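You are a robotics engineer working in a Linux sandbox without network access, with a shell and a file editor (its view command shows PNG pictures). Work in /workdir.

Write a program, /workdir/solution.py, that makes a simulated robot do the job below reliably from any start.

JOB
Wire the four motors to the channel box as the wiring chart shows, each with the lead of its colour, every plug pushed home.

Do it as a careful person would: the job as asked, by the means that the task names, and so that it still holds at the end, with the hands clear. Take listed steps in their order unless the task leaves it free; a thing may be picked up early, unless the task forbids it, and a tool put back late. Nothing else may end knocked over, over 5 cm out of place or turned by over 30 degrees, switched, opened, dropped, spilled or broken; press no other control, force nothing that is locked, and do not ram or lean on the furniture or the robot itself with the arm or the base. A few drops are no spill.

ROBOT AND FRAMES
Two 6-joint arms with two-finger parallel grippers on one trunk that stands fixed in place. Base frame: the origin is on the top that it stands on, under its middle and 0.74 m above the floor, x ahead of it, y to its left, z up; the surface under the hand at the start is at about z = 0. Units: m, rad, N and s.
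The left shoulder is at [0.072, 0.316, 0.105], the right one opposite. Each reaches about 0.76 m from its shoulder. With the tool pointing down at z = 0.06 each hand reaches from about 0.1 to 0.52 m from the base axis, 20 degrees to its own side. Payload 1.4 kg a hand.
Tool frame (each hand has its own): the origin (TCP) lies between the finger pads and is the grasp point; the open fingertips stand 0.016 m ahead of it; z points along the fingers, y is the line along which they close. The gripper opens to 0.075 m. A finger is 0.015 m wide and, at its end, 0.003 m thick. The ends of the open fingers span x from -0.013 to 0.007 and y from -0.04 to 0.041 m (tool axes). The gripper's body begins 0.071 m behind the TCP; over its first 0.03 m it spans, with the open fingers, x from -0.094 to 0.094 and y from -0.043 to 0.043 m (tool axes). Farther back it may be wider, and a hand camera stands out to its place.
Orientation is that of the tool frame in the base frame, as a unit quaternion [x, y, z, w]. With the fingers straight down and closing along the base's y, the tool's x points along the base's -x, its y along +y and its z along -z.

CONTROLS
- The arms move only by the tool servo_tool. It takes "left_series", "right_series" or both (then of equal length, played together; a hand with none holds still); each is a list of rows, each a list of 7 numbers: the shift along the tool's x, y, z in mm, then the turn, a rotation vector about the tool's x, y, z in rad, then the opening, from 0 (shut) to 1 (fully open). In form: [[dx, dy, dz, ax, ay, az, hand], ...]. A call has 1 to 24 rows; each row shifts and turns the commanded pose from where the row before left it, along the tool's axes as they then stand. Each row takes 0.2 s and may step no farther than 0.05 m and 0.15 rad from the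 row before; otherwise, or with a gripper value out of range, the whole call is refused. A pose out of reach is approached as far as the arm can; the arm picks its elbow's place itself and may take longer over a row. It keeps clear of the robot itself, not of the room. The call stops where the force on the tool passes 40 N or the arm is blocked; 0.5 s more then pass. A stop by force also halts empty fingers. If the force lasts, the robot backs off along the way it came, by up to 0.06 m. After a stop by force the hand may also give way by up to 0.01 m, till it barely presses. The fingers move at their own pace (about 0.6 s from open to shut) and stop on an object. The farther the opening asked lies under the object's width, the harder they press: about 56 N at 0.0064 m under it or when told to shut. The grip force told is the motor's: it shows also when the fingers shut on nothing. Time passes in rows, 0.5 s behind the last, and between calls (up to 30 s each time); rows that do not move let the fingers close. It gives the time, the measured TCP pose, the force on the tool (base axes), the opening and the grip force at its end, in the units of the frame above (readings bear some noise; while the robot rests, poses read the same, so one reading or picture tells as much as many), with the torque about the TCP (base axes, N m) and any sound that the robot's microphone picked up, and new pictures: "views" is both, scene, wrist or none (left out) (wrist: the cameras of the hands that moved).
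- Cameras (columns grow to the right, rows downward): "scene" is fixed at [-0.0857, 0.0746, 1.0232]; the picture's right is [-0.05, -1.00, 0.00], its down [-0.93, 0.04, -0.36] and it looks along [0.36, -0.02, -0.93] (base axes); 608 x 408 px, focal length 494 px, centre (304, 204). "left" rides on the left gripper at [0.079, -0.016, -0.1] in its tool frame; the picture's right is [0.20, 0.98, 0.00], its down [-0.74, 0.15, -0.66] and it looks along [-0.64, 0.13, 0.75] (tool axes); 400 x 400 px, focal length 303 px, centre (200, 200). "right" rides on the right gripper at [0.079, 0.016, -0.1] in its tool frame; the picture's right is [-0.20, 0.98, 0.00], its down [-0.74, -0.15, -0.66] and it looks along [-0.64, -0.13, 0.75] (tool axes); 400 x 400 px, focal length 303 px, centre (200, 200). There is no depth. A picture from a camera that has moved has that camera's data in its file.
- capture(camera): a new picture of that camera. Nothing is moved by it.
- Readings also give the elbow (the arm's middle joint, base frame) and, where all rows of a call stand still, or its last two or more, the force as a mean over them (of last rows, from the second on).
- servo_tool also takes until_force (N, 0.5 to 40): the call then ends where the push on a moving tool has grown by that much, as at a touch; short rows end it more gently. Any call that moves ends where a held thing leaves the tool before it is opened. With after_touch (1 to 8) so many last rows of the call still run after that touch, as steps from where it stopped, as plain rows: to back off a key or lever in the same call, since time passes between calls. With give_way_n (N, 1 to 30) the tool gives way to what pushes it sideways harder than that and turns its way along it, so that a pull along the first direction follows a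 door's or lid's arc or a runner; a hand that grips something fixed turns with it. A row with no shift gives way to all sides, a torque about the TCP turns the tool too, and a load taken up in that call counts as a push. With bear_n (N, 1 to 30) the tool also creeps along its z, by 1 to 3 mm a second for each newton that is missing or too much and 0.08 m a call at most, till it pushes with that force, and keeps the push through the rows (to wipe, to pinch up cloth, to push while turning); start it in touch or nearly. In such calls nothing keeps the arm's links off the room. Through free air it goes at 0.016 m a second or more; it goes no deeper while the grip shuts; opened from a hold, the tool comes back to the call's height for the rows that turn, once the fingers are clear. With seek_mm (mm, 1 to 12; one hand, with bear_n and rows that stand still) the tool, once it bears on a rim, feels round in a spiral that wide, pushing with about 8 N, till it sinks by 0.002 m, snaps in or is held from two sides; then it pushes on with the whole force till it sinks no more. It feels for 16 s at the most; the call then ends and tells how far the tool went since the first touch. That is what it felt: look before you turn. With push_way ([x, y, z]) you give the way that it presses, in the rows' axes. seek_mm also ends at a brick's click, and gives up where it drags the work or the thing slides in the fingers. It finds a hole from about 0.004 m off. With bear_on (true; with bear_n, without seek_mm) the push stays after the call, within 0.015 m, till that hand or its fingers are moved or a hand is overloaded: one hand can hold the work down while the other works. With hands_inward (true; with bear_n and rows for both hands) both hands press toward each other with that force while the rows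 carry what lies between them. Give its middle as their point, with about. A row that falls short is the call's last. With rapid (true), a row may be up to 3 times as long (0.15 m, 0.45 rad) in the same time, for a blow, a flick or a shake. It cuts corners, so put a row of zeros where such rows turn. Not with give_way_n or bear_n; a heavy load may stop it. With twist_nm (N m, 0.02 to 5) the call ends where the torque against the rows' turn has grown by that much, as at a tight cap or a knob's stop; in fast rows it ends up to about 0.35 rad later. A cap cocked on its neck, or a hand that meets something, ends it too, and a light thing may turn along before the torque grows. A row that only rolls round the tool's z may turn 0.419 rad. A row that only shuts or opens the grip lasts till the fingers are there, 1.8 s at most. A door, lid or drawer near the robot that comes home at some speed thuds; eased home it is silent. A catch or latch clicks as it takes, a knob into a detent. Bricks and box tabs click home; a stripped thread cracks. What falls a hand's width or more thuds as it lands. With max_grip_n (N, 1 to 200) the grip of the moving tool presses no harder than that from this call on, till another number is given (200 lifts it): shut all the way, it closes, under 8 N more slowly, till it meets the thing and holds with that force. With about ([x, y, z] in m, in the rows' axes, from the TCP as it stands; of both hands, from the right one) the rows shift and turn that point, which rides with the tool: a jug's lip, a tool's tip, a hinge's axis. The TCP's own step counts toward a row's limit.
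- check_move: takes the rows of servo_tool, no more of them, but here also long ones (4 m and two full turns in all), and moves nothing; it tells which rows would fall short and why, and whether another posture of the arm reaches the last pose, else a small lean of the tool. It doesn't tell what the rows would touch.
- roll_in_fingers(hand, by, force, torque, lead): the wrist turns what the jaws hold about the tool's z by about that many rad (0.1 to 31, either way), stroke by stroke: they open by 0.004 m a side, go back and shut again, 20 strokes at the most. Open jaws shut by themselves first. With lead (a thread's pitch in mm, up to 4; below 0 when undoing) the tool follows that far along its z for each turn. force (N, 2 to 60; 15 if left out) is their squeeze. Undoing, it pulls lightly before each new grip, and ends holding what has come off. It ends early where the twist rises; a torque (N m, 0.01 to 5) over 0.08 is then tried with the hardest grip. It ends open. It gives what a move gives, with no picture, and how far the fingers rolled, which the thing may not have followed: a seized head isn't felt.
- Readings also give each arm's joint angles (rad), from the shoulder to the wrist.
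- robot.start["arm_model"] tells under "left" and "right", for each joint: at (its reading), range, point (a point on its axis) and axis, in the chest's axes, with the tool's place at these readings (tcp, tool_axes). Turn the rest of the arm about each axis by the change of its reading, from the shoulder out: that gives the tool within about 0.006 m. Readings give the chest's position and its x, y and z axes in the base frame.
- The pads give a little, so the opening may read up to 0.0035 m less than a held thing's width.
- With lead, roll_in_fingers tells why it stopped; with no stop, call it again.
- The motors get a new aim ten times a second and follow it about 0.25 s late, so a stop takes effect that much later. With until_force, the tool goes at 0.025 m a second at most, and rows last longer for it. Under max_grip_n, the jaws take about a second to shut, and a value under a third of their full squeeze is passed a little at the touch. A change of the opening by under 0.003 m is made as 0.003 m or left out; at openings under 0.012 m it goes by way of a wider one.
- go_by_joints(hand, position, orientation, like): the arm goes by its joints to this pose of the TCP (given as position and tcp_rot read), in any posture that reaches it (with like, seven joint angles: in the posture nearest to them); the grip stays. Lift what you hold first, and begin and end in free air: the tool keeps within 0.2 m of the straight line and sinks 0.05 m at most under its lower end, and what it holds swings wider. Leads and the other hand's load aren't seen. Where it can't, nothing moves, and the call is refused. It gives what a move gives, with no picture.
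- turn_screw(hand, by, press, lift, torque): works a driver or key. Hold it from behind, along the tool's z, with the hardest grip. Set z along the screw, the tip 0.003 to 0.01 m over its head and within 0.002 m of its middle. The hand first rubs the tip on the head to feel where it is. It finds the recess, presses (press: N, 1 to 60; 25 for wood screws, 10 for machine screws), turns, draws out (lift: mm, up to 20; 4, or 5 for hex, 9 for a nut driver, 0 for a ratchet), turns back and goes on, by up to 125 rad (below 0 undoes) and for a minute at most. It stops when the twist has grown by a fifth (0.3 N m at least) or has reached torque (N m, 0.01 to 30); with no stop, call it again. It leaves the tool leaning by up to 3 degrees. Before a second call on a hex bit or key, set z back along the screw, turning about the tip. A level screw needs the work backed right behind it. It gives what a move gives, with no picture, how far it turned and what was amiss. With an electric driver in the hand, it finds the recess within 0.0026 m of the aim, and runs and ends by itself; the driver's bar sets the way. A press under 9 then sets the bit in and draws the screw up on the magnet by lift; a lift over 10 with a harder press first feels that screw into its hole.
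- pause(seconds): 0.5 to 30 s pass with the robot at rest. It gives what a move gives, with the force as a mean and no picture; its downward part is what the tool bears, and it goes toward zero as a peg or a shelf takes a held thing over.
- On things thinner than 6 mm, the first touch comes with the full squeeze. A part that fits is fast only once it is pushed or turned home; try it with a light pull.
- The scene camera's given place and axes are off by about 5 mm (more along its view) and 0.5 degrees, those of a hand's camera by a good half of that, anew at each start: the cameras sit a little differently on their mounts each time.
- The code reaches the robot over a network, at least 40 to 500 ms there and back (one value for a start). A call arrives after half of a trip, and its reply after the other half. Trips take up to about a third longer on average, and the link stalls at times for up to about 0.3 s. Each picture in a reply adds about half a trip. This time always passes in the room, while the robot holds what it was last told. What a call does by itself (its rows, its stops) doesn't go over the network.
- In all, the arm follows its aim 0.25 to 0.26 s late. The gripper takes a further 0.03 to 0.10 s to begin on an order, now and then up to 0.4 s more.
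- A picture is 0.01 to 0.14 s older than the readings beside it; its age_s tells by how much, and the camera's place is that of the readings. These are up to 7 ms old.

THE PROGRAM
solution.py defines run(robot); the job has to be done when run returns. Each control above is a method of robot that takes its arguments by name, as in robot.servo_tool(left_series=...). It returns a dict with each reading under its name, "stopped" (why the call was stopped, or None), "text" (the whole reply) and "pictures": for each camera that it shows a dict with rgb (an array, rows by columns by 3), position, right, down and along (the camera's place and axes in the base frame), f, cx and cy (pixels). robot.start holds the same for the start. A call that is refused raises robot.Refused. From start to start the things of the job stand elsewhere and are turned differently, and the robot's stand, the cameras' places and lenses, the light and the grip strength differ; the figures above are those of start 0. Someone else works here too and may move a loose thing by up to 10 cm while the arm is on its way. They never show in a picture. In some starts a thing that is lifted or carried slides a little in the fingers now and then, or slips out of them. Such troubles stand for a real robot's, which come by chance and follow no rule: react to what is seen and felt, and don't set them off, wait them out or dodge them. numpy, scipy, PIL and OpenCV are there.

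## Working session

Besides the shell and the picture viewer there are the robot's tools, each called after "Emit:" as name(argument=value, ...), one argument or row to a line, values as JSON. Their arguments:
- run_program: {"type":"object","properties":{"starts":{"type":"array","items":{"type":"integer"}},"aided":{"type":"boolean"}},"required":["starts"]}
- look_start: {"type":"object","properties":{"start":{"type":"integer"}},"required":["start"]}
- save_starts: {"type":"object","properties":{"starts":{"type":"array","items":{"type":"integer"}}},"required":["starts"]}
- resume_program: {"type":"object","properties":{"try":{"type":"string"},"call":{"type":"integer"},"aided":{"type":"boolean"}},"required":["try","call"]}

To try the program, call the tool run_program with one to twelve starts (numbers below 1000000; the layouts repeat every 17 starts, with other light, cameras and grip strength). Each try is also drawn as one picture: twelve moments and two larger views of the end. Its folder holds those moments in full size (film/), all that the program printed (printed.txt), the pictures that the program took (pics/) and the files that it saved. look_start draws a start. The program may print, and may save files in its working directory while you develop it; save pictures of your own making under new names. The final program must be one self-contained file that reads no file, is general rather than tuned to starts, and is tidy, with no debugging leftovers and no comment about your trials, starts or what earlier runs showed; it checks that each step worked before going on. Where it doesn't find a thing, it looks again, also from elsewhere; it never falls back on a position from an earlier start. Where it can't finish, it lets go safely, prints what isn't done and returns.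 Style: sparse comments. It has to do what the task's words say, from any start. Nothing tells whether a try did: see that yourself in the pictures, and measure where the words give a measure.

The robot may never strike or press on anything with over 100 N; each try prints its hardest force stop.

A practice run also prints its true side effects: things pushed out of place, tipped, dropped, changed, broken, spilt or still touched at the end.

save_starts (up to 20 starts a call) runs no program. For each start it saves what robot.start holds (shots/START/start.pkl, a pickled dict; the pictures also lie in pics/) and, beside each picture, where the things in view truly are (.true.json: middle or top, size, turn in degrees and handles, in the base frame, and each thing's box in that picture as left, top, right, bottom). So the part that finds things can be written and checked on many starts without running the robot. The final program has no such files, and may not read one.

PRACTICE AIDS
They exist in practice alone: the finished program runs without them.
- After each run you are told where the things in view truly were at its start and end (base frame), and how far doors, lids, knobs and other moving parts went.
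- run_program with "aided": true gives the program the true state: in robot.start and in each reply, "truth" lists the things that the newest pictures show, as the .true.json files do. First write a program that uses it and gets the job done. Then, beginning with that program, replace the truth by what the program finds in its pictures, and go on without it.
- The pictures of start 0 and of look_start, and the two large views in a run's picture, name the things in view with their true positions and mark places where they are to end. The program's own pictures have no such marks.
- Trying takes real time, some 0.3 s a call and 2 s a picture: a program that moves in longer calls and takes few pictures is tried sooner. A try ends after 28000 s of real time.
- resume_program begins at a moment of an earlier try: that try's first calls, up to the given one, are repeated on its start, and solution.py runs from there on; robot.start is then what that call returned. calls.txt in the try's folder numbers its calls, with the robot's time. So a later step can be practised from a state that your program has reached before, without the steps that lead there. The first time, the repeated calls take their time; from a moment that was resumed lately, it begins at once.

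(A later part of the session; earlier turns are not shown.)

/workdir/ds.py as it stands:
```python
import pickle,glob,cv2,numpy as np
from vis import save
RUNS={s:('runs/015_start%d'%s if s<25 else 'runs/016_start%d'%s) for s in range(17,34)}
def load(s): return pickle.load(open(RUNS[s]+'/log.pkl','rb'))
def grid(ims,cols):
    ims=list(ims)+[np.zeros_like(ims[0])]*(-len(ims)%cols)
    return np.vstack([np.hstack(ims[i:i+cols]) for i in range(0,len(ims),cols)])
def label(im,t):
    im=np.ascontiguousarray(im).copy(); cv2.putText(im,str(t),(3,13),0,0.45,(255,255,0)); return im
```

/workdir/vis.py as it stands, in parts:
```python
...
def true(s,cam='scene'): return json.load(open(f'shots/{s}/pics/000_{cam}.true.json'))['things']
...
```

```bash
cd /workdir; cat src/e_plug.py; cat lg.sh mk.sh; ls runs | tail -30; ls runs/028*
```

```text
# ---------------------------------------------------------------- plugs and the chart

COLOURS = ("red", "black", "green", "blue")


def cone(*rings):
    turns = np.arange(12) * np.pi / 6
    return np.array([(x, radius * np.cos(a), radius * np.sin(a)) for x, radius in rings for a in turns])


class Plug:
    """A plug's frame lies in the middle of its body, with x toward the pin."""
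    HALF = np.array([0.0126, 0.0058, 0.0058])
    TIP = np.array([0.0215, 0, 0])
    BODY = np.vstack([corners(-half, half) for half in HALF - 0.0012 * (1 - np.eye(3))])
    PARTS = [BODY, cone((-0.0126, 0.004), (-0.0238, 0.0024)), cone((-0.0238, 0.0019), (-0.036, 0.0019))]
    LYING = (0.004, 0.004, 0.002, 0.15, 0.07, 0.2)


def colour_mask(picture, colour):
    if colour != "black":
        return (picture.tint(colour) > 0.24) & (picture.free > 0)
    around = cv2.morphologyEx(picture.grey, cv2.MORPH_CLOSE, np.ones((61, 61), np.uint8))
    return (picture.grey < 0.58 * around) & (np.ptp(picture.rgb, axis=2) < 0.3 * picture.grey + 6) & (picture.free > 0)


def plug_outline(picture, colour, pose, errors, spacing=2.5):
    """Prepares the fit of a plug that is expected at pose, with errors along and about its own axes."""
    def marks(T):
        points, normals = picture.silhouette(T, Plug.PARTS, spacing)
        firm = points[:, 0] > -0.035
        return points[firm], -normals[firm], np.where(points[firm, 0] < -0.024, 2.5, 0.6)

    if colour == "black":
        image = -4 * np.log(picture.rgb.max(2) + 5)
    else:
        image = picture.chroma(colour) / 15
    expected = inverse(picture.pose) @ pose
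    return OutlineFit(picture, image, lambda x: expected @ frame(x[:3], rot(x[3:])), marks, np.diag(errors) ** 2, 0.45)


def fit_lying(picture, colour, poses, span):
    """The best fit of a lying plug near one of the poses, either way round."""
    fits = [plug_outline(picture, colour, pose @ flat(0, 0, 0, turn), Plug.LYING).search(span, 12).refine((5, 3, 2, 2))
            for pose in poses for turn in (0, np.pi)]
    return max(fits, key=lambda fit: fit.share)


def find_plugs(picture, colour, wanted):
    """Poses of the plugs of one colour that lie on the table, at points for which wanted is true."""
    mask = colour_mask(picture, colour)
    points = picture.on_plane(np.argwhere(mask)[:, ::-1], Plug.HALF[2])
    ranges = apply(inverse(picture.pose), points)[:, 2]
    radii = cv2.distanceTransform(mask.astype(np.uint8), cv2.DIST_L2, 5)[mask] * ranges / picture.f
    left, found = (radii > 0.0042) & (ranges < 0.42) & wanted(points), []
    while left.any():
        k = np.argmax(radii * left)
        left &= np.linalg.norm(points - points[k], axis=1) > max(0.014, 2 * radii[k])
        if radii[k] > 0.012:
            continue
        span = int(0.012 * picture.f / ranges[k])
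        rough = [plug_outline(picture, colour, flat(*points[k], yaw), (0.003, 0.003, 1e-4, 1e-3, 1e-3, 1.0)).search(span, 30)
                 for yaw in (0, np.pi)]
        fit = fit_lying(picture, colour, [fit.pose for fit in rough], span // 2)
        note('plugfit', fit, colour)
        if fit.share > 0.72 and fit.seen > 22:
            left &= np.linalg.norm(apply(inverse(fit.pose), points) / [2, 1, 1], axis=1) > 0.012
            if all(np.linalg.norm(fit.pose[:3, 3] - other[:3, 3]) > 0.01 for other in found):
                found.append(fit.pose)
    return found


def trace_cord(picture, colour, plug):
    """Poses along the cord behind a lying plug, with x toward the plug."""
    points = picture.on_plane(np.argwhere(colour_mask(picture, colour))[:, ::-1], 0.004)
    poses = [plug @ frame((-0.025, 0, 0))]
    for _ in range(10):
        x, y, _ = apply(inverse(poses[-1]), points).T
        onward = (abs(np.hypot(x, y) - 0.015) < 0.002) & (x < -0.011)
        if onward.sum() < 3:
            break
        x, y = np.median(x[onward]), np.median(y[onward])
        poses.append(poses[-1] @ flat(x, y, 0, np.arctan2(-y, -x)))
    return poses[1:]


def clutter(picture, plugs=()):
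    """Points of the table that leads cover, apart from the given plugs, and the area of each."""
    mask = np.any([colour_mask(picture, colour) for colour in COLOURS], 0)
    for plug in plugs:
        mask &= ~picture.area(inverse(picture.pose) @ plug, Plug.PARTS, 3)
    points = picture.on_plane(np.argwhere(mask)[:, ::-1], 0.004)
    return points, (apply(inverse(picture.pose), points)[:, 2] / picture.f) ** 2


def crowding(plug, points, areas):
    """How much lies where the fingers would go, in lengths of cord."""
    x, y, _ = apply(inverse(plug), points).T
    return areas[(abs(x) < 0.018) & (abs(y) < 0.02)].sum() / 0.004


def read_chart(picture):
    """The two sockets of each colour, from the row of eight dots at which the chart's wires end; else None."""
    darkest = picture.rgb.min(2)
    ink = (darkest < 0.62 * cv2.morphologyEx(darkest, cv2.MORPH_CLOSE, disc(9))) & (picture.free > 0)
    fine = cv2.resize(ink.astype(np.float32), None, fx=2, fy=2, interpolation=cv2.INTER_CUBIC) > 0.5
    thickness = cv2.distanceTransform(fine.astype(np.uint8), cv2.DIST_L2, 5) / 2
    tints = {colour: picture.tint(colour) for colour in COLOURS if colour != "black"}
    for radius in np.arange(4.4, 2.3, -0.2):
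        dots = cv2.connectedComponentsWithStats((thickness > radius).astype(np.uint8))[3][1:] / 2 - 0.25
        dots = dots[np.argsort(-dots @ picture.pose[1, :2])]
        for first, last in itertools.combinations(range(len(dots)), 2):
            along, between = dots[last] - dots[first], dots[first:last + 1]
            row = between[abs((between - dots[first]) @ [along[1], -along[0]]) < 2 * np.linalg.norm(along)]
            if len(row) != len(Rig.SOCKETS):
                continue
            wiring = {colour: [] for colour in COLOURS}
            for name, dot in zip(Rig.SOCKETS, row):
                strength, colour = max((sample(tint, dot[None])[0], colour) for colour, tint in tints.items())
                wiring[colour if strength > 0.16 else "black"].append(name)
            if all(sorted(name.isdigit() for name in ends) == [False, True] for ends in wiring.values()):
                return wiring
    return None
for d in runs/$1*; do echo "== $d"; grep -E -A${3:-0} --no-group-separator " (${2:-do|SETBACK|STOP|CRASH|inspect|pressed|HEARD pop|result [^ ]+ [^ ]+ [^ ]+ False})" $d/out.txt | cut -c1-170; done
cat src/[a-h]_*.py src/dev.py > solution.py; python -c "import ast;ast.parse(open('solution.py').read())"
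019_start24
019_start25
019_start27
020_start21
020_start25
021_start20
021_start21
021_start24
021_start25
022_start17
023_start17
024_start34
024_start35
024_start36
024_start38
024_start39
024_start40
024_start42
024_start43
025_start5
026_start15
027_start15
028_start44
028_start45
028_start46
028_start47
028_start48
028_start49
028_start50
028_start56
runs/028_start44:
calls.txt
film
film.png
fits.pkl
out.txt
pics
printed.txt
replies.txt
solution.py

runs/028_start45:
calls.txt
film
film.png
fits.pkl
out.txt
pics
printed.txt
replies.txt
solution.py

runs/028_start46:
calls.txt
film
film.png
fits.pkl
out.txt
pics
printed.txt
replies.txt
solution.py

runs/028_start47:
calls.txt
film
film.png
fits.pkl
out.txt
pics
printed.txt
replies.txt
solution.py

runs/028_start48:
calls.txt
film
film.png
fits.pkl
out.txt
pics
printed.txt
replies.txt
solution.py

runs/028_start49:
calls.txt
film
film.png
fits.pkl
out.txt
pics
printed.txt
replies.txt
solution.py

runs/028_start50:
calls.txt
film
film.png
fits.pkl
out.txt
pics
printed.txt
replies.txt
solution.py

runs/028_start56:
calls.txt
film
film.png
fits.pkl
out.txt
pics
printed.txt
replies.txt
solution.py
```

```bash
cd /workdir; cat off.py; ls shots/0 shots/0/pics; python - <<'E'
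import json
d=json.load(open('shots/10/pics/000_scene.true.json')) if False else None
import glob
print(glob.glob('shots/10/*'),glob.glob('shots/10/pics/*'))
E
```

```text
import glob
for f in sorted(glob.glob('src/[a-h]_*.py')): exec(compile(open(f).read(),f,'exec'))
from ds import *
def note(*a): pass
import time
np.set_printoptions(suppress=True,linewidth=200,precision=2)
class Fake:
    def __init__(s,start): s.start=start
    def servo_tool(s,**k): return s.next
def setup(L):
    R=Fake(L[0]); arms={h:Arm(R,h) for h in HANDS}; cams={h:HandCamera(arms[h],L[0]) for h in HANDS}
    return R,arms,cams,Rig(arms)
def draw(fit,k=1):
    p=fit.picture; im=cv2.resize(np.clip(p.rgb*(0.6+0.4*p.free[...,None])*1.2,0,255).astype(np.uint8),None,fx=k,fy=k,interpolation=cv2.INTER_CUBIC)
    for uv,m in zip(p.pixels(apply(fit.place(fit.x),fit.points)),fit.misses): cv2.circle(im,tuple(np.round(((uv+.5)*k-.5)*8).astype(int)),6,(255,255,0) if abs(m)<1.2 else (255,0,0),-1,cv2.LINE_AA,3)
    return im[::-1,::-1]
shots/0:
pics
start.pkl

shots/0/pics:
000_left.json
000_left.png
000_left.true.json
000_right.json
000_right.png
000_right.true.json
000_scene.json
000_scene.png
000_scene.true.json
['shots/10/start.pkl', 'shots/10/pics'] ['shots/10/pics/000_scene.png', 'shots/10/pics/000_left.json', 'shots/10/pics/000_left.png', 'shots/10/pics/000_scene.json', 'shots/10/pics/000_scene.true.json', 'shots/10/pics/000_right.true.json', 'shots/10/pics/000_right.png', 'shots/10/pics/000_left.true.json', 'shots/10/pics/000_right.json']
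```

```bash
cd /workdir; python - <<'E'
import cv2,numpy as np,json
ims=[]
for s in range(17):
    im=cv2.imread(f'shots/{s}/pics/000_scene.png')
    d=json.load(open(f'shots/{s}/pics/000_scene.json'))
    # rectify to table plane
    P=np.array(d['position']);R=np.array([d['right'],d['down'],d['along']])
    T=json.load(open(f'shots/{s}/pics/000_scene.true.json'))
    if s==0: print(T if isinstance(T,list) else T)
    ys,xs=np.meshgrid(np.arange(0.5,-0.4,-0.0018),np.arange(0.47,0.05,-0.0018))
    pts=np.stack([xs,ys,0*xs],-1)-P
    c=pts@R.T
    u=c[...,0]/c[...,2]*d['f']+d['cx']; v=c[...,1]/c[...,2]*d['f']+d['cy']
    o=cv2.remap(im,u.astype(np.float32),v.astype(np.float32),cv2.INTER_CUBIC)
    cv2.putText(o,str(s),(5,25),0,0.8,(0,255,255),2)
    ims.append(o)
ims.append(ims[0]*0)
cv2.imwrite('v/a.png',np.vstack([np.hstack(ims[i:i+3]) for i in range(0,18,3)]))
E
```

```text
{'time_s': 0.0, 'things': [{'name': 'blue lead', 'centre': [0.21, 0.286, 0.01], 'corners': [[0.189, 0.216, 0.021], [0.216, 0.214, 0.006], [0.237, 0.373, 0.006], [0.197, 0.374, 0.006]], 'top_z': 0.026, 'box': [154, 238, 233, 262]}, {'name': 'blue plug', 'centre': [0.198, 0.395, 0.006], 'size': [0.012, 0.012, 0.046], 'yaw': 18.0, 'tilt': 90, 'foot_top_z': [0.0, 0.012], 'box': [133, 255, 154, 262]}, {'name': 'blue plug', 'centre': [0.238, 0.394, 0.006], 'size': [0.012, 0.012, 0.046], 'yaw': 6.0, 'tilt': 90, 'foot_top_z': [0.0, 0.012], 'box': [135, 237, 156, 243]}, {'name': 'red lead', 'centre': [0.278, -0.017, 0.006], 'corners': [[0.258, -0.086, 0.011], [0.292, -0.089, 0.002], [0.3, 0.071, 0.006], [0.26, 0.07, 0.006]], 'top_z': 0.013, 'box': [297, 202, 374, 227]}, {'name': 'red plug', 'centre': [0.26, 0.091, 0.006], 'size': [0.012, 0.012, 0.046], 'yaw': 23.0, 'tilt': 90, 'foot_top_z': [0.0, 0.012], 'box':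 [277, 221, 298, 228]}, {'name': 'red plug', 'centre': [0.3, 0.091, 0.006], 'size': [0.012, 0.012, 0.046], 'yaw': 6.0, 'tilt': 90, 'foot_top_z': [0.0, 0.012], 'box': [276, 204, 297, 211]}, {'name': 'green lead', 'centre': [0.315, 0.312, 0.01], 'corners': [[0.279, 0.393, 0.006], [0.314, 0.239, 0.021], [0.34, 0.244, 0.006], [0.318, 0.402, 0.006]], 'top_z': 0.026, 'box': [145, 191, 221, 222]}, {'name': 'green plug', 'centre': [0.275, 0.413, 0.006], 'size': [0.012, 0.012, 0.046], 'yaw': 34.0, 'tilt': 90, 'foot_top_z': [0.0, 0.012], 'box': [127, 220, 148, 229]}, {'name': 'green plug', 'centre': [0.314, 0.423, 0.006], 'size': [0.012, 0.012, 0.046], 'yaw': 21.0, 'tilt': 90, 'foot_top_z': [0.0, 0.012], 'box': [124, 203, 145, 212]}, {'name': 'black lead', 'centre': [0.267, -0.091, 0.009], 'corners': [[0.24, -0.004, 0.006], [0.258, -0.163, 0.017], [0.287, -0.161, 0.005], [0.28, -0.002, 0.006]], 'top_z': 0.021, 'box': [331, 204, 408, 232]}, {'name': 'black plug', 'centre': [0.239, 0.016, 0.006], 'size': [0.012, 0.012, 0.046], 'yaw': 26.0, 'tilt': 90, 'foot_top_z': [0.0, 0.012], 'box': [312, 229, 333, 236]}, {'name': 'black plug', 'centre': [0.279, 0.018, 0.006], 'size': [0.012, 0.012, 0.046], 'yaw': 12.0, 'tilt': 90, 'foot_top_z': [0.0, 0.012], 'box': [310, 211, 331, 219]}, {'name': 'teal club t-shirt', 'centre': [0.319, -0.431, 0.032], 'corners': [[0.202, -0.478, 0.008], [0.275, -0.53, 0.002], [0.419, -0.36, 0.004], [0.37, -0.33, 0.004]], 'top_z': 0.111, 'own_corners': [[0.315, -0.352, 0.001], [0.323, -0.424, 0.001], [0.221, -0.48, 0.001], [0.396, -0.376, 0.001]], 'lies_open': 0.2, 'neck': [0.297, -0.515, 0.005], 'box': [473, 151, 577, 240]}, {'name': 'motor test rig', 'centre': [0.441, 0.091, 0.045], 'size': [0.49, 0.085, 0.09], 'yaw': -91.0, 'tilt': 0, 'foot_top_z': [0.0, 0.09],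 'box': [176, 122, 394, 169]}, {'name': 'wiring chart', 'centre': [0.601, 0.108, 0.133], 'size': [0.42, 0.193, 0.265], 'yaw': -90.0, 'tilt': 0, 'foot_top_z': [0.0, 0.265], 'box': [162, 0, 375, 129]}]}
```

View /workdir/v/a.png

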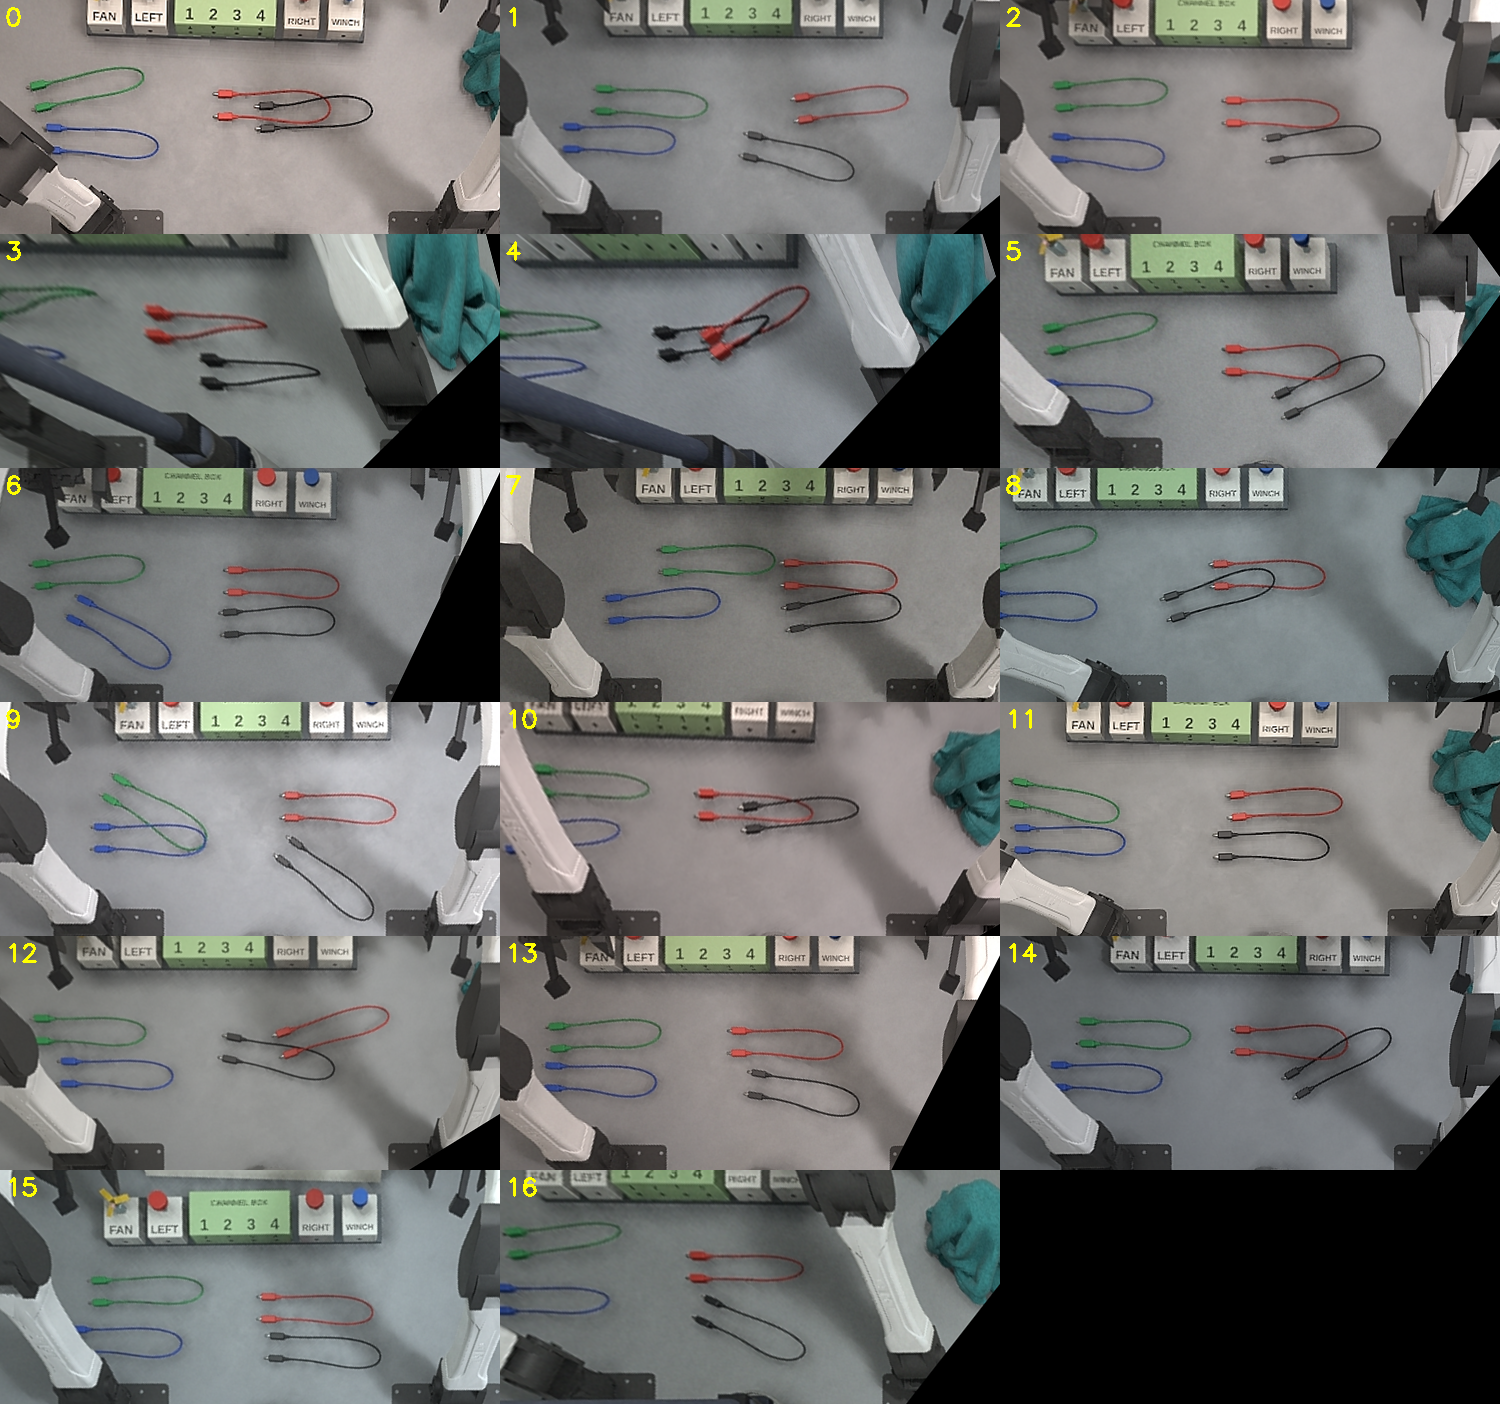

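```bash
cd /workdir; sh lg.sh 028 "do|SETBACK|CRASH|inspect|pressed|HEARD pop" | cut -c1-110
```

```text
== runs/028_start44
24 54 do red WINCH right [281.7 117.7] 90.16
53 107 do red 2 right [241.8 91.5] 72.45 0 to [276.6 90.9] -1.024
70 140 do red 2 left [280.5 93.0] 27.01
113 220 do black RIGHT right [250.4 49.2] 75.59
151 287 do black 4 right [230.7 70.4] 75.89
185 351 HEARD pop
187 354 do green 3 left [317.6 401.0] 87.5
229 430 inspect {'2'} set()
231 436 do blue 1 left [218.9 455.5] 95.68
261 491 do blue LEFT left [180.8 450.7] 89.68
291 546 do green FAN left [279.9 393.5] 70.36
328 615 do red 2 left [347.5 111.6] -39.24
340 638 SETBACK the red plug is not where it was
343 648 do red 2 left [348.5 112.0] -38.23
371 696 HEARD pop
457 844 inspect {'4'} {'WINCH'}
476 876 pressed red
511 970 SETBACK no loose plug was found within reach
548 1069 do black 4 right [248.7 -337.9] 32.19
550 1076 SETBACK the black plug is not where it was
554 1085 do black 4 left [359.7 186.9] 24.67
557 1094 SETBACK the black plug is not where it was
588 1178 SETBACK no loose plug was found within reach
595 1196 do black 4 left [363.2 185.3] 27.08
598 1205 SETBACK the black plug is not where it was
601 1214 do black 4 right [363.6 184.7] 24.57
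603 1219 SETBACK the black plug is not where it was
634 1299 SETBACK no loose plug was found within reach
== runs/028_start45
24 54 do red WINCH right [307.4 73.4] 95.66
57 114 do red 2 left [270.1 62.9] 64.06
91 180 do black RIGHT right [204.6 98.9] 126.8
111 218 SETBACK a cord holds the black plug back
120 235 do black RIGHT right [253.4 88.5] 103.3
154 299 do green 3 left [282.9 472.0] 80.46
187 358 do blue 1 left [239.1 461.5] 90.44
219 416 do green FAN left [320.6 414.7] 78.03
249 468 do blue LEFT left [198.6 461.7] 94.08
286 537 do black 4 left [371.7 15.6] -2.477
289 548 SETBACK the black plug is not where it was
292 557 do black 4 right [371.9 16.5] -0.7643
296 567 SETBACK the black plug is not where it was
298 572 do black 4 left [386.9 28.2] 15.93
301 582 SETBACK the black plug is not where it was
335 676 SETBACK no loose plug was found within reach
342 694 do black 4 left [371.4 17.0] -8.836
345 705 SETBACK the black plug is not where it was
356 736 do black 4 left [355.6 13.8] 11.98
359 745 SETBACK the black plug is not where it was
379 798 do black 4 left [214.8 -48.1] -159.9
382 808 SETBACK the black plug is not where it was
388 828 do black 4 right [361.4 19.9] 16.58
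390 833 SETBACK the black plug is not where it was
392 838 do black 4 right [361.0 19.8] 15.78
394 844 SETBACK the black plug is not where it was
398 852 do black 4 left [371.3 19.2] -3.625
401 863 SETBACK the black plug is not where it was
419 909 do black 4 left [209.1 -52.6] -155.4
422 920 SETBACK the black plug is not where it was
441 973 do black 4 left [208.2 -53.1] -155.6 1 to [202.7 -23.0] 102.1
441 973 SETBACK no free way was found
460 1025 do black 4 right [208.1 -52.8] -157.1 1 to [201.8 -82.7] -78.33
463 1037 SETBACK the black plug is not where it was
493 1116 do tug left 0 [325.0 3.4] [263.2 -33.9]
503 1138 HEARD pop
520 1177 inspect {'RIGHT'} set()
522 1182 do black RIGHT left [306.9 24.5] 53.32
584 1314 do black 4 right [299.5 -305.3] -126.7 1 to [291.3 -215.2] -78.24
586 1321 SETBACK the black plug is not where it was
590 1328 do black 4 right [373.8 -2.4] -101 1 to [324.2 -31.6] -78.25
592 1333 SETBACK the black plug is not where it was
623 1412 SETBACK no loose plug was found within reach
659 1505 SETBACK no loose plug was found within reach
== runs/028_start46
24 60 do black RIGHT right [292.8 65.0] 77.34
57 129 do red WINCH right [297.4 -25.4] 106.9
90 198 do black 4 right [244.1 30.2] 100
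129 276 do red 2 right [294.4 9.7] 76.25
149 318 SETBACK a cord holds the red plug back
157 336 do red 2 left [345.9 116.3] 41.97
197 423 do green 3 left [333.4 402.5] 86.35
228 487 do blue 1 left [214.1 360.9] 82.02
262 556 do blue LEFT left [266.1 346.6] 85.33
291 607 SETBACK the fingers could not be set around the blue plug
293 611 do blue LEFT left [251.7 346.7] 91.57
345 711 do green FAN left [282.1 340.8] 80
400 823 inspect set() set()
== runs/028_start47
24 62 do red WINCH right [294.7 65.9] 88.44
54 123 do red 2 left [256.5 62.2] 67.27
86 195 do black RIGHT right [215.8 30.6] 77.07
121 267 do black 4 right [175.7 37.9] 93.56
160 351 do green 3 left [302.6 390.2] 93.13
190 415 do blue 1 left [231.9 398.4] 86.95
225 488 do blue LEFT left [191.5 399.4] 93.02
257 556 do green FAN left [264.7 352.7] 85.77
300 642 inspect set() set()
== runs/028_start48
24 53 do red WINCH right [311.7 72.7] 91.25
70 132 do red 2 right [271.2 51.3] 79.48
113 205 do black RIGHT right [202.3 -31.6] 83.15
144 257 do black 4 right [254.3 -1.7] 107.5
153 272 SETBACK the black plug is not where it was
155 276 do black 4 right [248.6 -1.5] 112
157 281 SETBACK the black plug is not where it was
159 286 do black 4 left [248.6 -1.0] 112 1 to [223.9 -1.5] 26.92
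163 298 SETBACK the black plug is not where it was
167 310 do black 4 right [247.9 -1.2] 111.9 2 to [252.9 28.9] 26.92
186 345 do black 4 left [257.0 41.6] 64.43
228 423 do green 3 left [311.2 350.1] 89.72
261 480 do blue 1 left [231.0 399.5] 91.41
292 534 do blue LEFT left [192.1 393.7] 103.1
322 587 do green FAN left [261.5 316.5] 96.29
357 648 inspect set() set()
== runs/028_start49
24 60 do red WINCH right [239.4 23.9] 91.08
53 115 do red 2 right [200.1 18.5] 69.83
72 152 SETBACK a cord holds the red plug back
80 168 do red 2 left [251.6 91.1] 54.09
116 240 do black RIGHT right [127.9 10.9] 88.29
148 298 do black 4 right [168.4 9.9] 94.88
184 368 do green 3 left [256.0 331.8] 93.46
216 428 do blue 1 left [165.4 364.1] 91.95 2 to [183.1 395.0] 2.862
236 471 do blue 1 left [181.0 411.4] 51.47
272 543 do green FAN left [275.4 233.1] 29.6
282 562 SETBACK the green plug is not where it was
302 620 do green FAN right [271.9 225.4] -142.4 1 to [223.7 163.3] -74.92
306 634 SETBACK the green plug is not where it was
338 720 do tug left 3 [178.7 285.5] [199.1 246.3]
352 755 do blue LEFT left [176.7 286.9] 125.7 2 to [218.3 288.7] 28.24
355 766 SETBACK the blue plug lies out of this hand's reach
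358 776 do green FAN left [277.0 232.2] 37.34
423 926 do tug left 1 [182.3 273.9] [187.9 266.6]
426 935 SETBACK the arm was stopped
461 1032 do tug left 3 [210.5 279.0] [229.0 251.4]
469 1049 SETBACK the fingers did not close on the cord
503 1144 do tug left 3 [231.9 260.7] [229.9 226.2]
512 1163 SETBACK the fingers did not close on the cord
546 1258 do tug left 3 [213.7 259.4] [230.2 226.0]
559 1289 do blue LEFT left [175.5 271.7] 139.1 2 to [217.5 333.5] 53.97
580 1336 do blue LEFT left [227.7 334.3] 86.38
616 1407 inspect set() set()
== runs/028_start50
24 52 do red WINCH right [294.7 121.7] 90.07
53 103 do red 2 left [256.4 115.2] 65.17
88 169 do black RIGHT right [213.6 94.6] 67.63
137 251 do black 4 right [174.8 113.1] 89.17
170 309 do green 3 left [328.0 439.3] 97.19
203 366 do blue 1 left [229.7 462.0] 90.08
234 420 do blue LEFT left [189.6 459.9] 91.78
266 474 do green FAN left [287.6 403.9] 77.48
301 531 inspect set() set()
== runs/028_start56
25 76 do red WINCH right [249.3 74.8] 89.57
57 141 do red 2 right [209.2 55.5] 81.49
104 235 do black RIGHT right [204.5 22.3] 93.67
114 256 SETBACK the arm was stopped on its way
125 279 do black RIGHT right [220.4 35.3] 89.95
235 492 SETBACK the black plug did not go into socket RIGHT
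243 510 do black RIGHT left [263.5 2.9] 39.28
283 597 do green 3 left [277.3 397.0] 102.5
315 662 do blue 1 left [181.1 403.5] 88.22
350 732 do blue LEFT left [141.7 403.3] 89.41
355 744 SETBACK the arm was stopped
359 753 do green FAN left [239.4 368.4] 71.93
389 813 do blue LEFT left [139.1 404.8] 89.93
394 825 SETBACK the arm was stopped
398 834 do blue LEFT left [138.7 407.3] 89.77 2 to [177.1 408.5] 1.751
418 879 do blue LEFT left [182.2 404.4] 49.18
465 983 do black 4 right [128.1 -18.0] 123.8
502 1061 inspect set() set()
```

View /workdir/runs/028_start47/film.png

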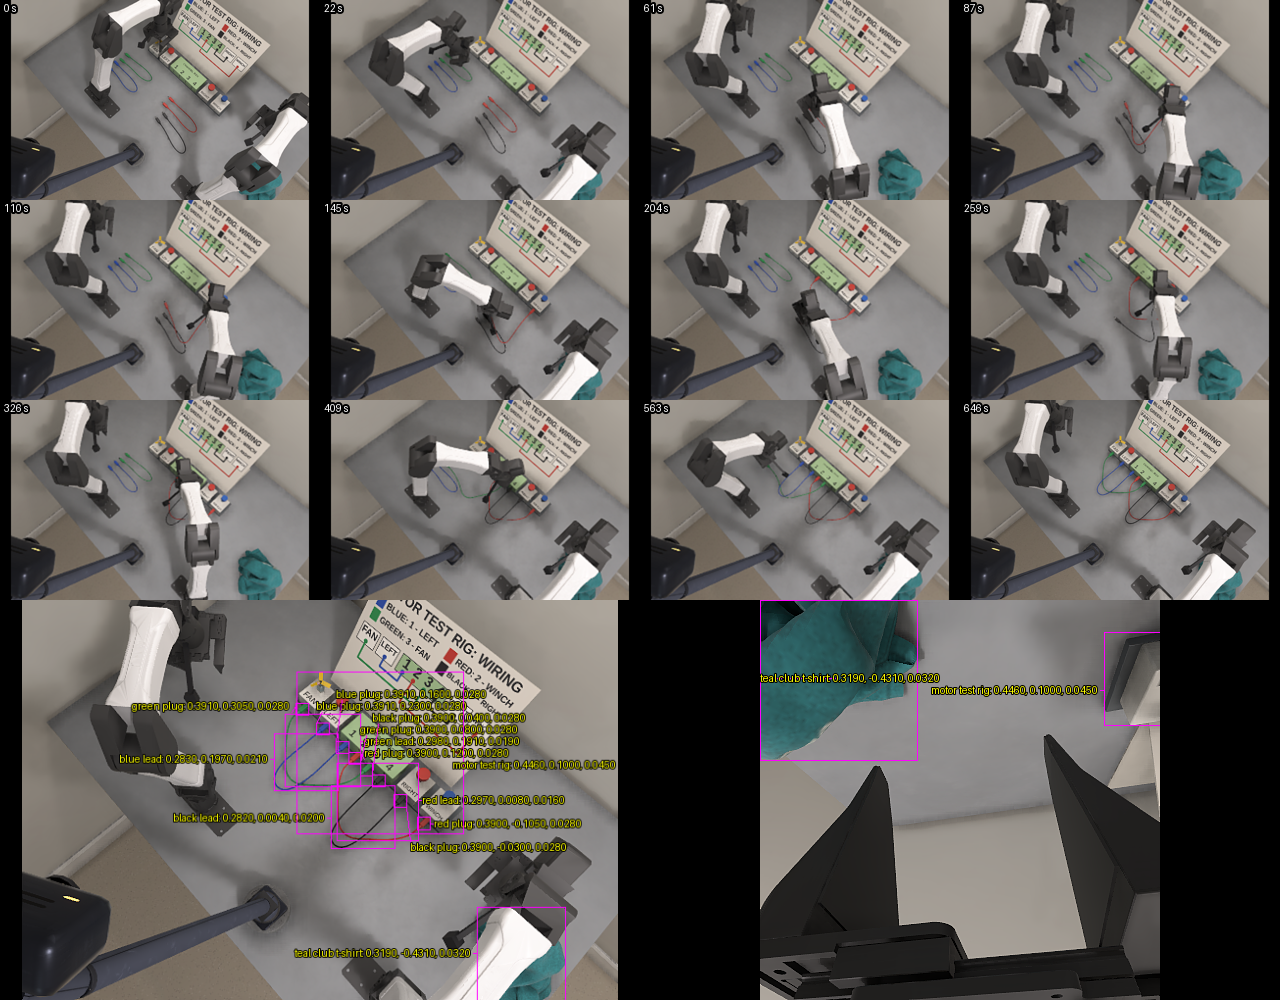

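```bash
cd /workdir; ls runs/028_start45/film runs/028_start45/pics | head -120 | tr '\n' ' '; cat fv.py
```

```text
runs/028_start45/film: 00_0s.png 01_48s.png 02_95s.png 03_151s.png 04_240s.png 05_380s.png 06_523s.png 07_680s.png 08_848s.png 09_1050s.png 10_1297s.png 11_1509s.png  runs/028_start45/pics: 000_left.json 000_left.png 000_right.json 000_right.png 000_scene.json 000_scene.png 006_scene.json 006_scene.png 008_left.json 008_left.png 011_left.json 011_left.png 014_left.json 014_left.png 016_left.json 016_left.png 019_left.json 019_left.png 023_right.json 023_right.png 025_right.json 025_right.png 028_right.json 028_right.png 032_right.json 032_right.png 035_right.json 035_right.png 037_right.json 037_right.png 043_right.json 043_right.png 048_right.json 048_right.png 053_right.json 053_right.png 069_right.json 069_right.png 075_right.json 075_right.png 079_left.json 079_left.png 082_left.json 082_left.png 088_left.json 088_left.png 091_left.json 091_left.png 096_left.json 096_left.png 110_left.json 110_left.png 117_right.json 117_right.png 119_right.json 119_right.png 121_right.json 121_right.png 127_right.json 127_right.png 132_right.json 132_right.png 136_right.json 136_right.png 150_right.json 150_right.png 153_right.json 153_right.png 155_right.json 155_right.png 160_right.json 160_right.png 164_right.json 164_right.png 168_right.json 168_right.png 180_right.json 180_right.png 185_right.json 185_right.png 188_left.json 188_left.png 190_left.json 190_left.png 193_left.json 193_left.png 198_left.json 198_left.png 203_left.json 203_left.png 207_left.json 207_left.png 220_left.json 220_left.png 225_left.json 225_left.png 227_left.json 227_left.png 229_left.json 229_left.png 234_left.json 234_left.png 238_left.json 238_left.png 242_left.json import sys,pickle,glob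,numpy as np,cv2
from ds import grid,label,save
def fits(run): return pickle.load(open(glob.glob('runs/%s*'%run)[0]+'/fits.pkl','rb'))
def tile(f,size=266,r=None,marks=True,gain=None,text=''):
    rgb=f['data']['rgb']; uv=f['uv']
    if r is None: r=max(40,int(np.ptp(uv,axis=0).max()*0.65)) if len(uv) else 200
    c=((uv.min(0)+uv.max(0))/2).astype(int) if len(uv) and r<200 else np.array([200,200]); c=np.clip(c,0,399); r=min(r,200)
    im=np.pad(rgb,((r,r),(r,r),(0,0)))[c[1]:c[1]+2*r,c[0]:c[0]+2*r]; k=size/(2*r)
    im=cv2.resize(im,(size,size),interpolation=cv2.INTER_CUBIC); im=(255*(im/max(np.percentile(im,99),60)).clip(0,1)**0.7).astype(np.uint8)
    if marks:
        for p,m in zip(uv,f['misses']): cv2.circle(im,tuple(np.round(((p-c+r+.5)*k-.5)*8).astype(int).tolist()),8,(255,255,0) if abs(m)<1.0 else (255,0,0),-1,cv2.LINE_AA,3)
    return label(im[::-1,::-1],'%s c%d %s %.2f'%(text,f['call'],f['tag'],f['share']))
if __name__=='__main__':
    F=fits(sys.argv[1]); sel=sys.argv[2]
    idx=[i for i,f in enumerate(F) if eval(sel,dict(f,i=i))]
    print(idx); n=int(sys.argv[3]) if len(sys.argv)>3 else 6; r=int(sys.argv[4]) if len(sys.argv)>4 else None
    save('v/a.png',grid([tile(F[i],1596//n,r,text=i) for i in idx[:n*4]],n))
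```

```bash
cd /workdir; python - <<'E'
import cv2,numpy as np,glob
fs=sorted(glob.glob('runs/028_start45/film/*.png'))[1:7]
ims=[cv2.imread(f) for f in fs]; print(ims[0].shape)
h,w=ims[0].shape[:2]
ims=[cv2.resize(i[int(h*.15):int(h*.85),int(w*.3):int(w*.85)],(520,440),interpolation=cv2.INTER_CUBIC) for i in ims]
cv2.imwrite('v/a.png',np.vstack([np.hstack(ims[:3]),np.hstack(ims[3:])]))
E
```

```text
(400, 640, 3)
```

View /workdir/v/a.png

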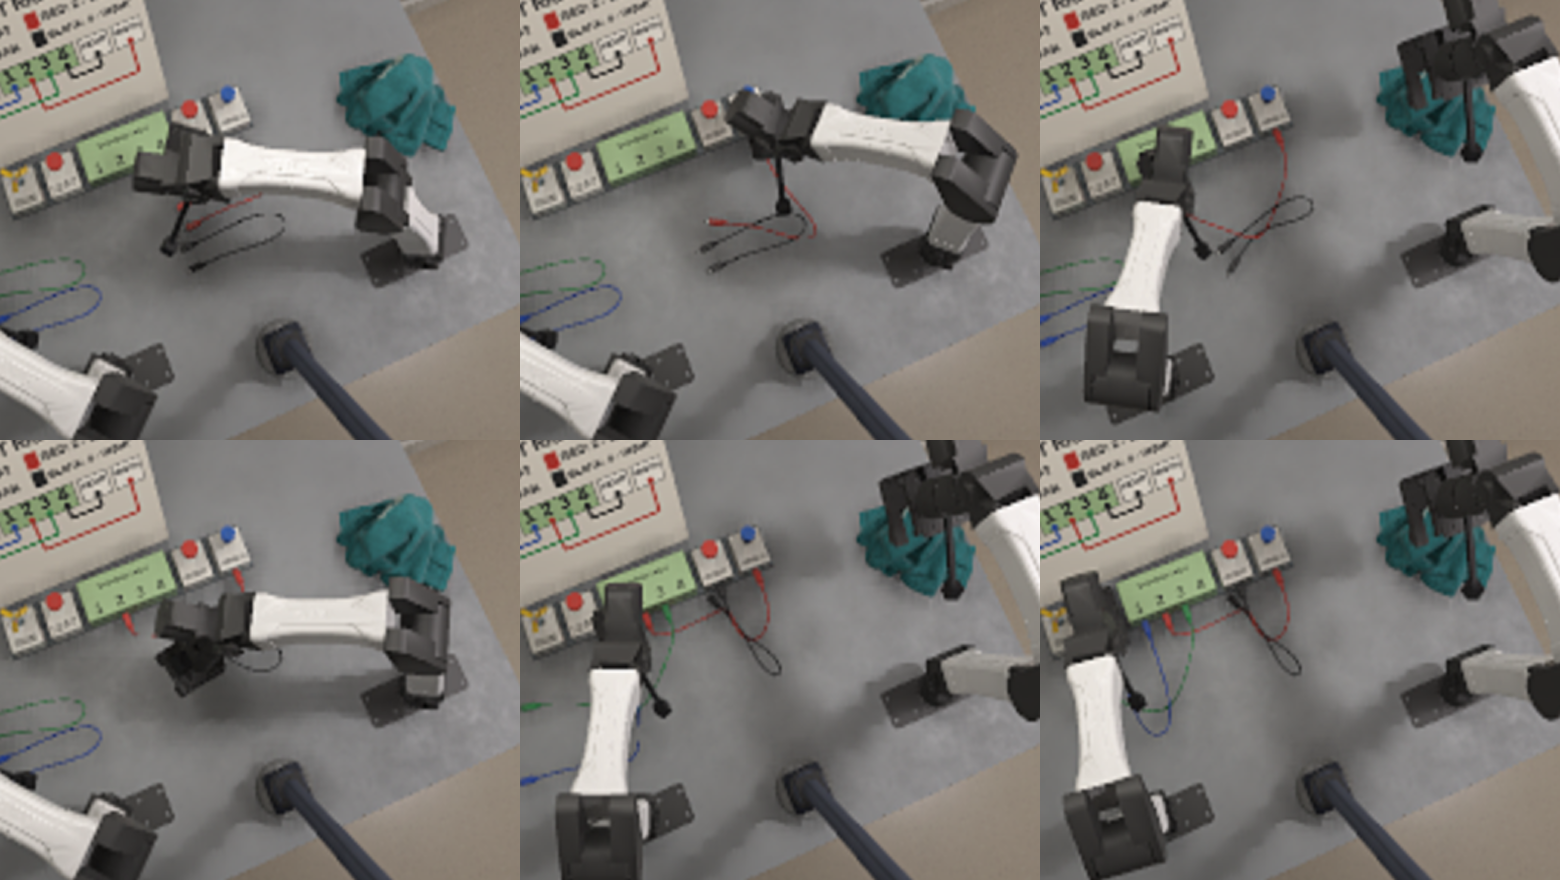

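```bash
cd /workdir; cat > t16.py <<'E'
import json,numpy as np
for s in range(17):
    T=json.load(open(f'shots/{s}/pics/000_scene.true.json'))['things']
    rig=[t for t in T if t['name']=='motor test rig'][0]; a=np.radians(rig['yaw']+90); R=np.array([[np.cos(a),-np.sin(a)],[np.sin(a),np.cos(a)]])
    o=np.array(rig['centre'][:2])-R@[0.0425,0]
    f=lambda p: np.round((np.array(p[:2])-o)@R*1000).astype(int).tolist()
    out=f'{s:2d} face {np.round(o*1000).astype(int)}'
    for c in ('red','black','green','blue'):
        P=sorted([f(t['centre']) for t in T if t['name']==c+' plug'],reverse=True)
        L=[t for t in T if t['name']==c+' lead']
        b=min([f(p) for p in L[0]['corners']],key=lambda p:p[1]) if L else None
        out+=f' | {c[:3]} {P} b{b} z{int(L[0]["top_z"]*1000) if L else 0}'.replace(', ',',')
    sh=[t for t in T if 'shirt' in t['name']]
    if sh: out+=' shirt y %d'%max(f(p)[1] for p in sh[0]['corners'])
    print(out)
E
python t16.py; grep -E "line|do " runs/028_start46/out.txt | sed -n 1,40p | cut -c1-100
```

```text
 0 face [399  92] | red [[-98,-2],[-138,-3]] b[-103,-183] z13 | bla [[-118,-76],[-158,-79]] b[-136,-257] z21 | gre [[-90,330],[-129,319]] b[-87,146] z26 | blu [[-166,299],[-206,300]] b[-185,119] z26 shirt y -422
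 1 face [402  50] | red [[-107,-100],[-147,-107]] b[-121,-284] z26 | bla [[-176,-17],[-215,-9]] b[-229,-190] z26 | gre [[-94,252],[-134,253]] b[-114,73] z26 | blu [[-162,310],[-202,310]] b[-177,130] z26 shirt y -430
 2 face [395 105] | red [[-95,-36],[-135,-37]] b[-107,-217] z26 | bla [[-160,-109],[-199,-115]] b[-171,-292] z26 | gre [[-72,267],[-112,262]] b[-96,85] z26 | blu [[-163,267],[-203,270]] b[-187,88] z26 shirt y -435
 3 face [402 200] | red [[-104,-30],[-144,-30]] b[-119,-210] z26 | bla [[-183,-120],[-223,-120]] b[-198,-300] z26 | gre [[-70,257],[-109,253]] b[-97,75] z26 | blu [] b[-177,130] z26 shirt y -430
 4 face [402 200] | red [[-124,-95],[-155,-114]] b[-64,-266] z10 | bla [[-119,-13],[-158,-21]] b[-118,-197] z16 | gre [[-80,283],[-120,285]] b[-104,104] z26 | blu [] b[-177,130] z26 shirt y -430
 5 face [346 133] | red [[-98,-62],[-138,-61]] b[-142,-238] z9 | bla [[-175,-146],[-212,-163]] b[-142,-325] z21 | gre [[-56,258],[-95,250]] b[-65,74] z26 | blu [[-153,265]] b[-179,87] z26 shirt y -463
 6 face [397 134] | red [[-96,-65],[-136,-66]] b[-108,-246] z26 | bla [[-172,-58],[-211,-61]] b[-198,-240] z26 | gre [[-91,284],[-130,278]] b[-110,100] z26 | blu [[-156,203],[-191,221]] b[-250,49] z25 shirt y -464
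 7 face [402   0] | red [[-104,-30],[-144,-30]] b[-119,-210] z26 | bla [[-180,-34],[-220,-41]] b[-190,-218] z26 | gre [[-81,186],[-120,184]] b[-114,5] z26 | blu [[-167,284],[-206,279]] b[-186,101] z26 shirt y -430
24 60 do black RIGHT right [292.8 65.0] 77.34
40 95 line [6.4 2.3 2.6]
41 98 line [4.0 -0.7 1.3]
42 100 line [4.7 0.3 2.0]
43 102 line [5.3 0.3 -0.0]
57 129 do red WINCH right [297.4 -25.4] 106.9
73 164 line [5.2 1.3 1.1]
74 167 line [4.5 -1.1 2.0]
75 169 line [6.1 0.1 -0.8]
76 171 line [6.1 0.5 1.5]
77 174 line [3.3 0.6 0.4]
90 198 do black 4 right [244.1 30.2] 100
113 246 line [5.5 1.4 0.2]
114 248 line [4.7 0.0 -0.5]
129 276 do red 2 right [294.4 9.7] 76.25
145 308 line [7.5 -3.3 -4.1]
146 311 line [6.2 3.7 5.2]
147 314 line [5.3 -0.8 -1.4]
148 316 line [4.5 -1.1 -2.2]
149 318 line [6.5 3.0 3.6]
157 336 do red 2 left [345.9 116.3] 41.97
173 371 line [7.0 -0.0 2.6]
174 373 line [4.7 -1.4 -1.1]
175 376 line [5.4 0.6 0.6]
176 378 line [3.0 -1.5 1.1]
177 380 line [5.2 2.5 1.0]
178 383 line [3.5 0.5 -0.4]
197 423 do green 3 left [333.4 402.5] 86.35
213 457 line [8.8 -0.3 0.2]
214 460 line [4.5 -2.3 0.7]
215 462 line [6.1 0.7 -0.1]
228 487 do blue 1 left [214.1 360.9] 82.02
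243 518 line [8.5 2.2 2.4]
244 521 line [4.8 1.3 -0.9]
245 524 line [5.2 -1.0 0.3]
246 526 line [3.8 -1.6 -0.8]
247 528 line [4.9 -0.2 0.2]
262 556 do blue LEFT left [266.1 346.6] 85.33
293 611 do blue LEFT left [251.7 346.7] 91.57
330 681 line [6.9 1.0 0.2]Traceback (most recent call last):
  File "/workdir/t16.py", line 4, in <module>
    rig=[t for t in T if t['name']=='motor test rig'][0]; a=np.radians(rig['yaw']+90); R=np.array([[np.cos(a),-np.sin(a)],[np.sin(a),np.cos(a)]])
        ~~~~~~~~~~~~~~~~~~~~~~~~~~~~~~~~~~~~~~~~~~~~~^^^
IndexError: list index out of range
```

```bash
cd /workdir; sed -i "s/^    rig=\[t for t in T if t\['name'\]=='motor test rig'\]\[0\];/    import glob; T+=[t for f in glob.glob(f'shots\/{s}\/pics\/000_[lr]*.true.json') for t in json.load(open(f))['things'] if t['name']=='motor test rig']\n    if not any(t['name']=='motor test rig' for t in T): T.append(dict(name='motor test rig',yaw=-90,centre=[0.445,0.2]))\n    rig=[t for t in T if t['name']=='motor test rig'][0];/" t16.py; python t16.py | tail -9; grep -E "^LAG 14[3-9]" runs/028_start46/replies.txt; grep -E "^LAG (6[6-9]|7[0-2]) " runs/028_start49/replies.txt;  grep -E "^(6[6-9]|7[0-2]) .*line" runs/028_start49/out.txt
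```

```text
 8 face [402 200] | red [[-109,-98],[-149,-99]] b[-146,-278] z26 | bla [[-167,-9],[-205,-21]] b[-149,-192] z23 | gre [[-78,311],[-116,301]] b[-72,128] z26 | blu [[-162,310],[-200,310]] b[-177,130] z26 shirt y -430
 9 face [398  38] | red [[-100,-68],[-140,-68]] b[-115,-248] z26 | bla [[-185,-76],[-218,-53]] b[-300,-215] z25 | gre [[-73,239],[-108,258]] b[-170,86] z10 | blu [[-157,272],[-196,272]] b[-198,92] z22 shirt y -468
10 face [397 175] | red [[-97,-56],[-137,-57]] b[-113,-237] z26 | bla [[-116,-134],[-156,-139]] b[-130,-317] z25 | gre [[-64,227]] b[-84,48] z26 | blu [] b[-184,96] z26 shirt y -455
11 face [392 135] | red [[-90,-64],[-129,-68]] b[-114,-247] z26 | bla [[-163,-44],[-203,-45]] b[-198,-224] z26 | gre [[-73,327],[-113,333]] b[-117,151] z26 | blu [[-156,323],[-196,322]] b[-168,142] z26 shirt y -415
12 face [402 100] | red [[-111,-114],[-149,-127]] b[-95,-297] z26 | bla [[-121,-26],[-160,-19]] b[-167,-201] z24 | gre [[-87,315],[-126,315]] b[-103,135] z26 | blu [[-163,267],[-202,267]] b[-179,87] z26 shirt y -430
13 face [402 100] | red [[-104,-30],[-144,-30]] b[-119,-210] z26 | bla [[-180,-66],[-220,-60]] b[-224,-242] z26 | gre [[-97,296],[-136,292]] b[-122,113] z26 | blu [[-168,301],[-207,302]] b[-187,121] z26 shirt y -430
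14 face [400  54] | red [[-101,15],[-141,14]] b[-140,-163] z9 | bla [[-177,-75],[-212,-95]] b[-119,-249] z22 | gre [[-91,293],[-131,292]] b[-103,112] z26 | blu [[-170,342],[-210,342]] b[-181,162] z26 shirt y -384
15 face [344  63] | red [[-95,-42],[-135,-41]] b[-113,-221] z26 | bla [[-166,-56],[-205,-54]] b[-193,-235] z26 | gre [[-60,261],[-100,260]] b[-97,80] z26 | blu [[-147,299]] b[-165,120] z26 shirt y -443
16 face [392 146] | red [[-94,-26],[-134,-26]] b[-109,-206] z26 | bla [[-174,-51],[-211,-36]] b[-256,-212] z25 | gre [[-52,295],[-93,289]] b[-72,112] z26 | blu [[-152,314],[-190,314]] b[-166,134] z26 shirt y -426
LAG 143 right q [1.02, 0.81, 1.05, 0.97, 1.99, 1.01] lag [-8.0, 11.0, 15.0, -21.0, 14.0, 12.0]
LAG 144 right q [1.01, 0.83, 0.99, 1.0, 1.98, 1.0] lag [-10.0, 8.0, 9.0, -2.0, -15.0, -18.0]
LAG 145 right q [1.01, 0.83, 0.98, 1.01, 1.98, 1.0] lag [-10.0, 5.0, 15.0, -7.0, -15.0, -18.0]
LAG 146 right q [1.0, 0.83, 1.03, 0.98, 1.99, 0.99] lag [-9.0, 3.0, -14.0, 3.0, -15.0, -13.0]
LAG 147 right q [1.01, 0.82, 1.02, 0.98, 1.99, 1.0] lag [-12.0, 8.0, -12.0, 6.0, -17.0, -17.0]
LAG 148 right q [1.0, 0.82, 1.02, 0.98, 1.99, 1.0] lag [-12.0, 8.0, -7.0, 4.0, -17.0, -16.0]
LAG 149 right q [1.0, 0.81, 1.05, 0.96, 1.99, 1.0] lag [-12.0, 16.0, -38.0, 18.0, -19.0, -18.0]
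LAG 66 right q [1.11, 0.56, 1.39, 0.92, 2.07, 1.0] lag [-11.0, 21.0, -15.0, 11.0, 16.0, -17.0]
LAG 67 right q [1.11, 0.56, 1.45, 0.84, 2.07, 1.0] lag [-10.0, 26.0, 10.0, -23.0, 15.0, -9.0]
LAG 68 right q [1.1, 0.57, 1.43, 0.84, 2.07, 0.99] lag [-9.0, 25.0, -23.0, -24.0, -17.0, -15.0]
LAG 69 right q [1.1, 0.58, 1.43, 0.84, 2.07, 0.99] lag [-9.0, 24.0, -22.0, -24.0, -17.0, -14.0]
LAG 70 right q [1.1, 0.58, 1.42, 0.85, 2.06, 0.99] lag [-8.0, 24.0, -19.0, -26.0, -13.0, -14.0]
LAG 71 right q [1.1, 0.59, 1.41, 0.86, 2.06, 0.99] lag [-10.0, 19.0, -7.0, -37.0, -15.0, -19.0]
LAG 72 right q [1.1, 0.58, 1.43, 0.84, 2.07, 0.98] lag [-11.0, 20.0, -27.0, -24.0, -18.0, -13.0]
69 145 line [5.3 -0.4 -1.0]
70 147 line [4.4 -0.8 -0.8]
71 149 line [4.8 -1.0 -0.9]
72 152 line [6.0 1.4 3.8]
```

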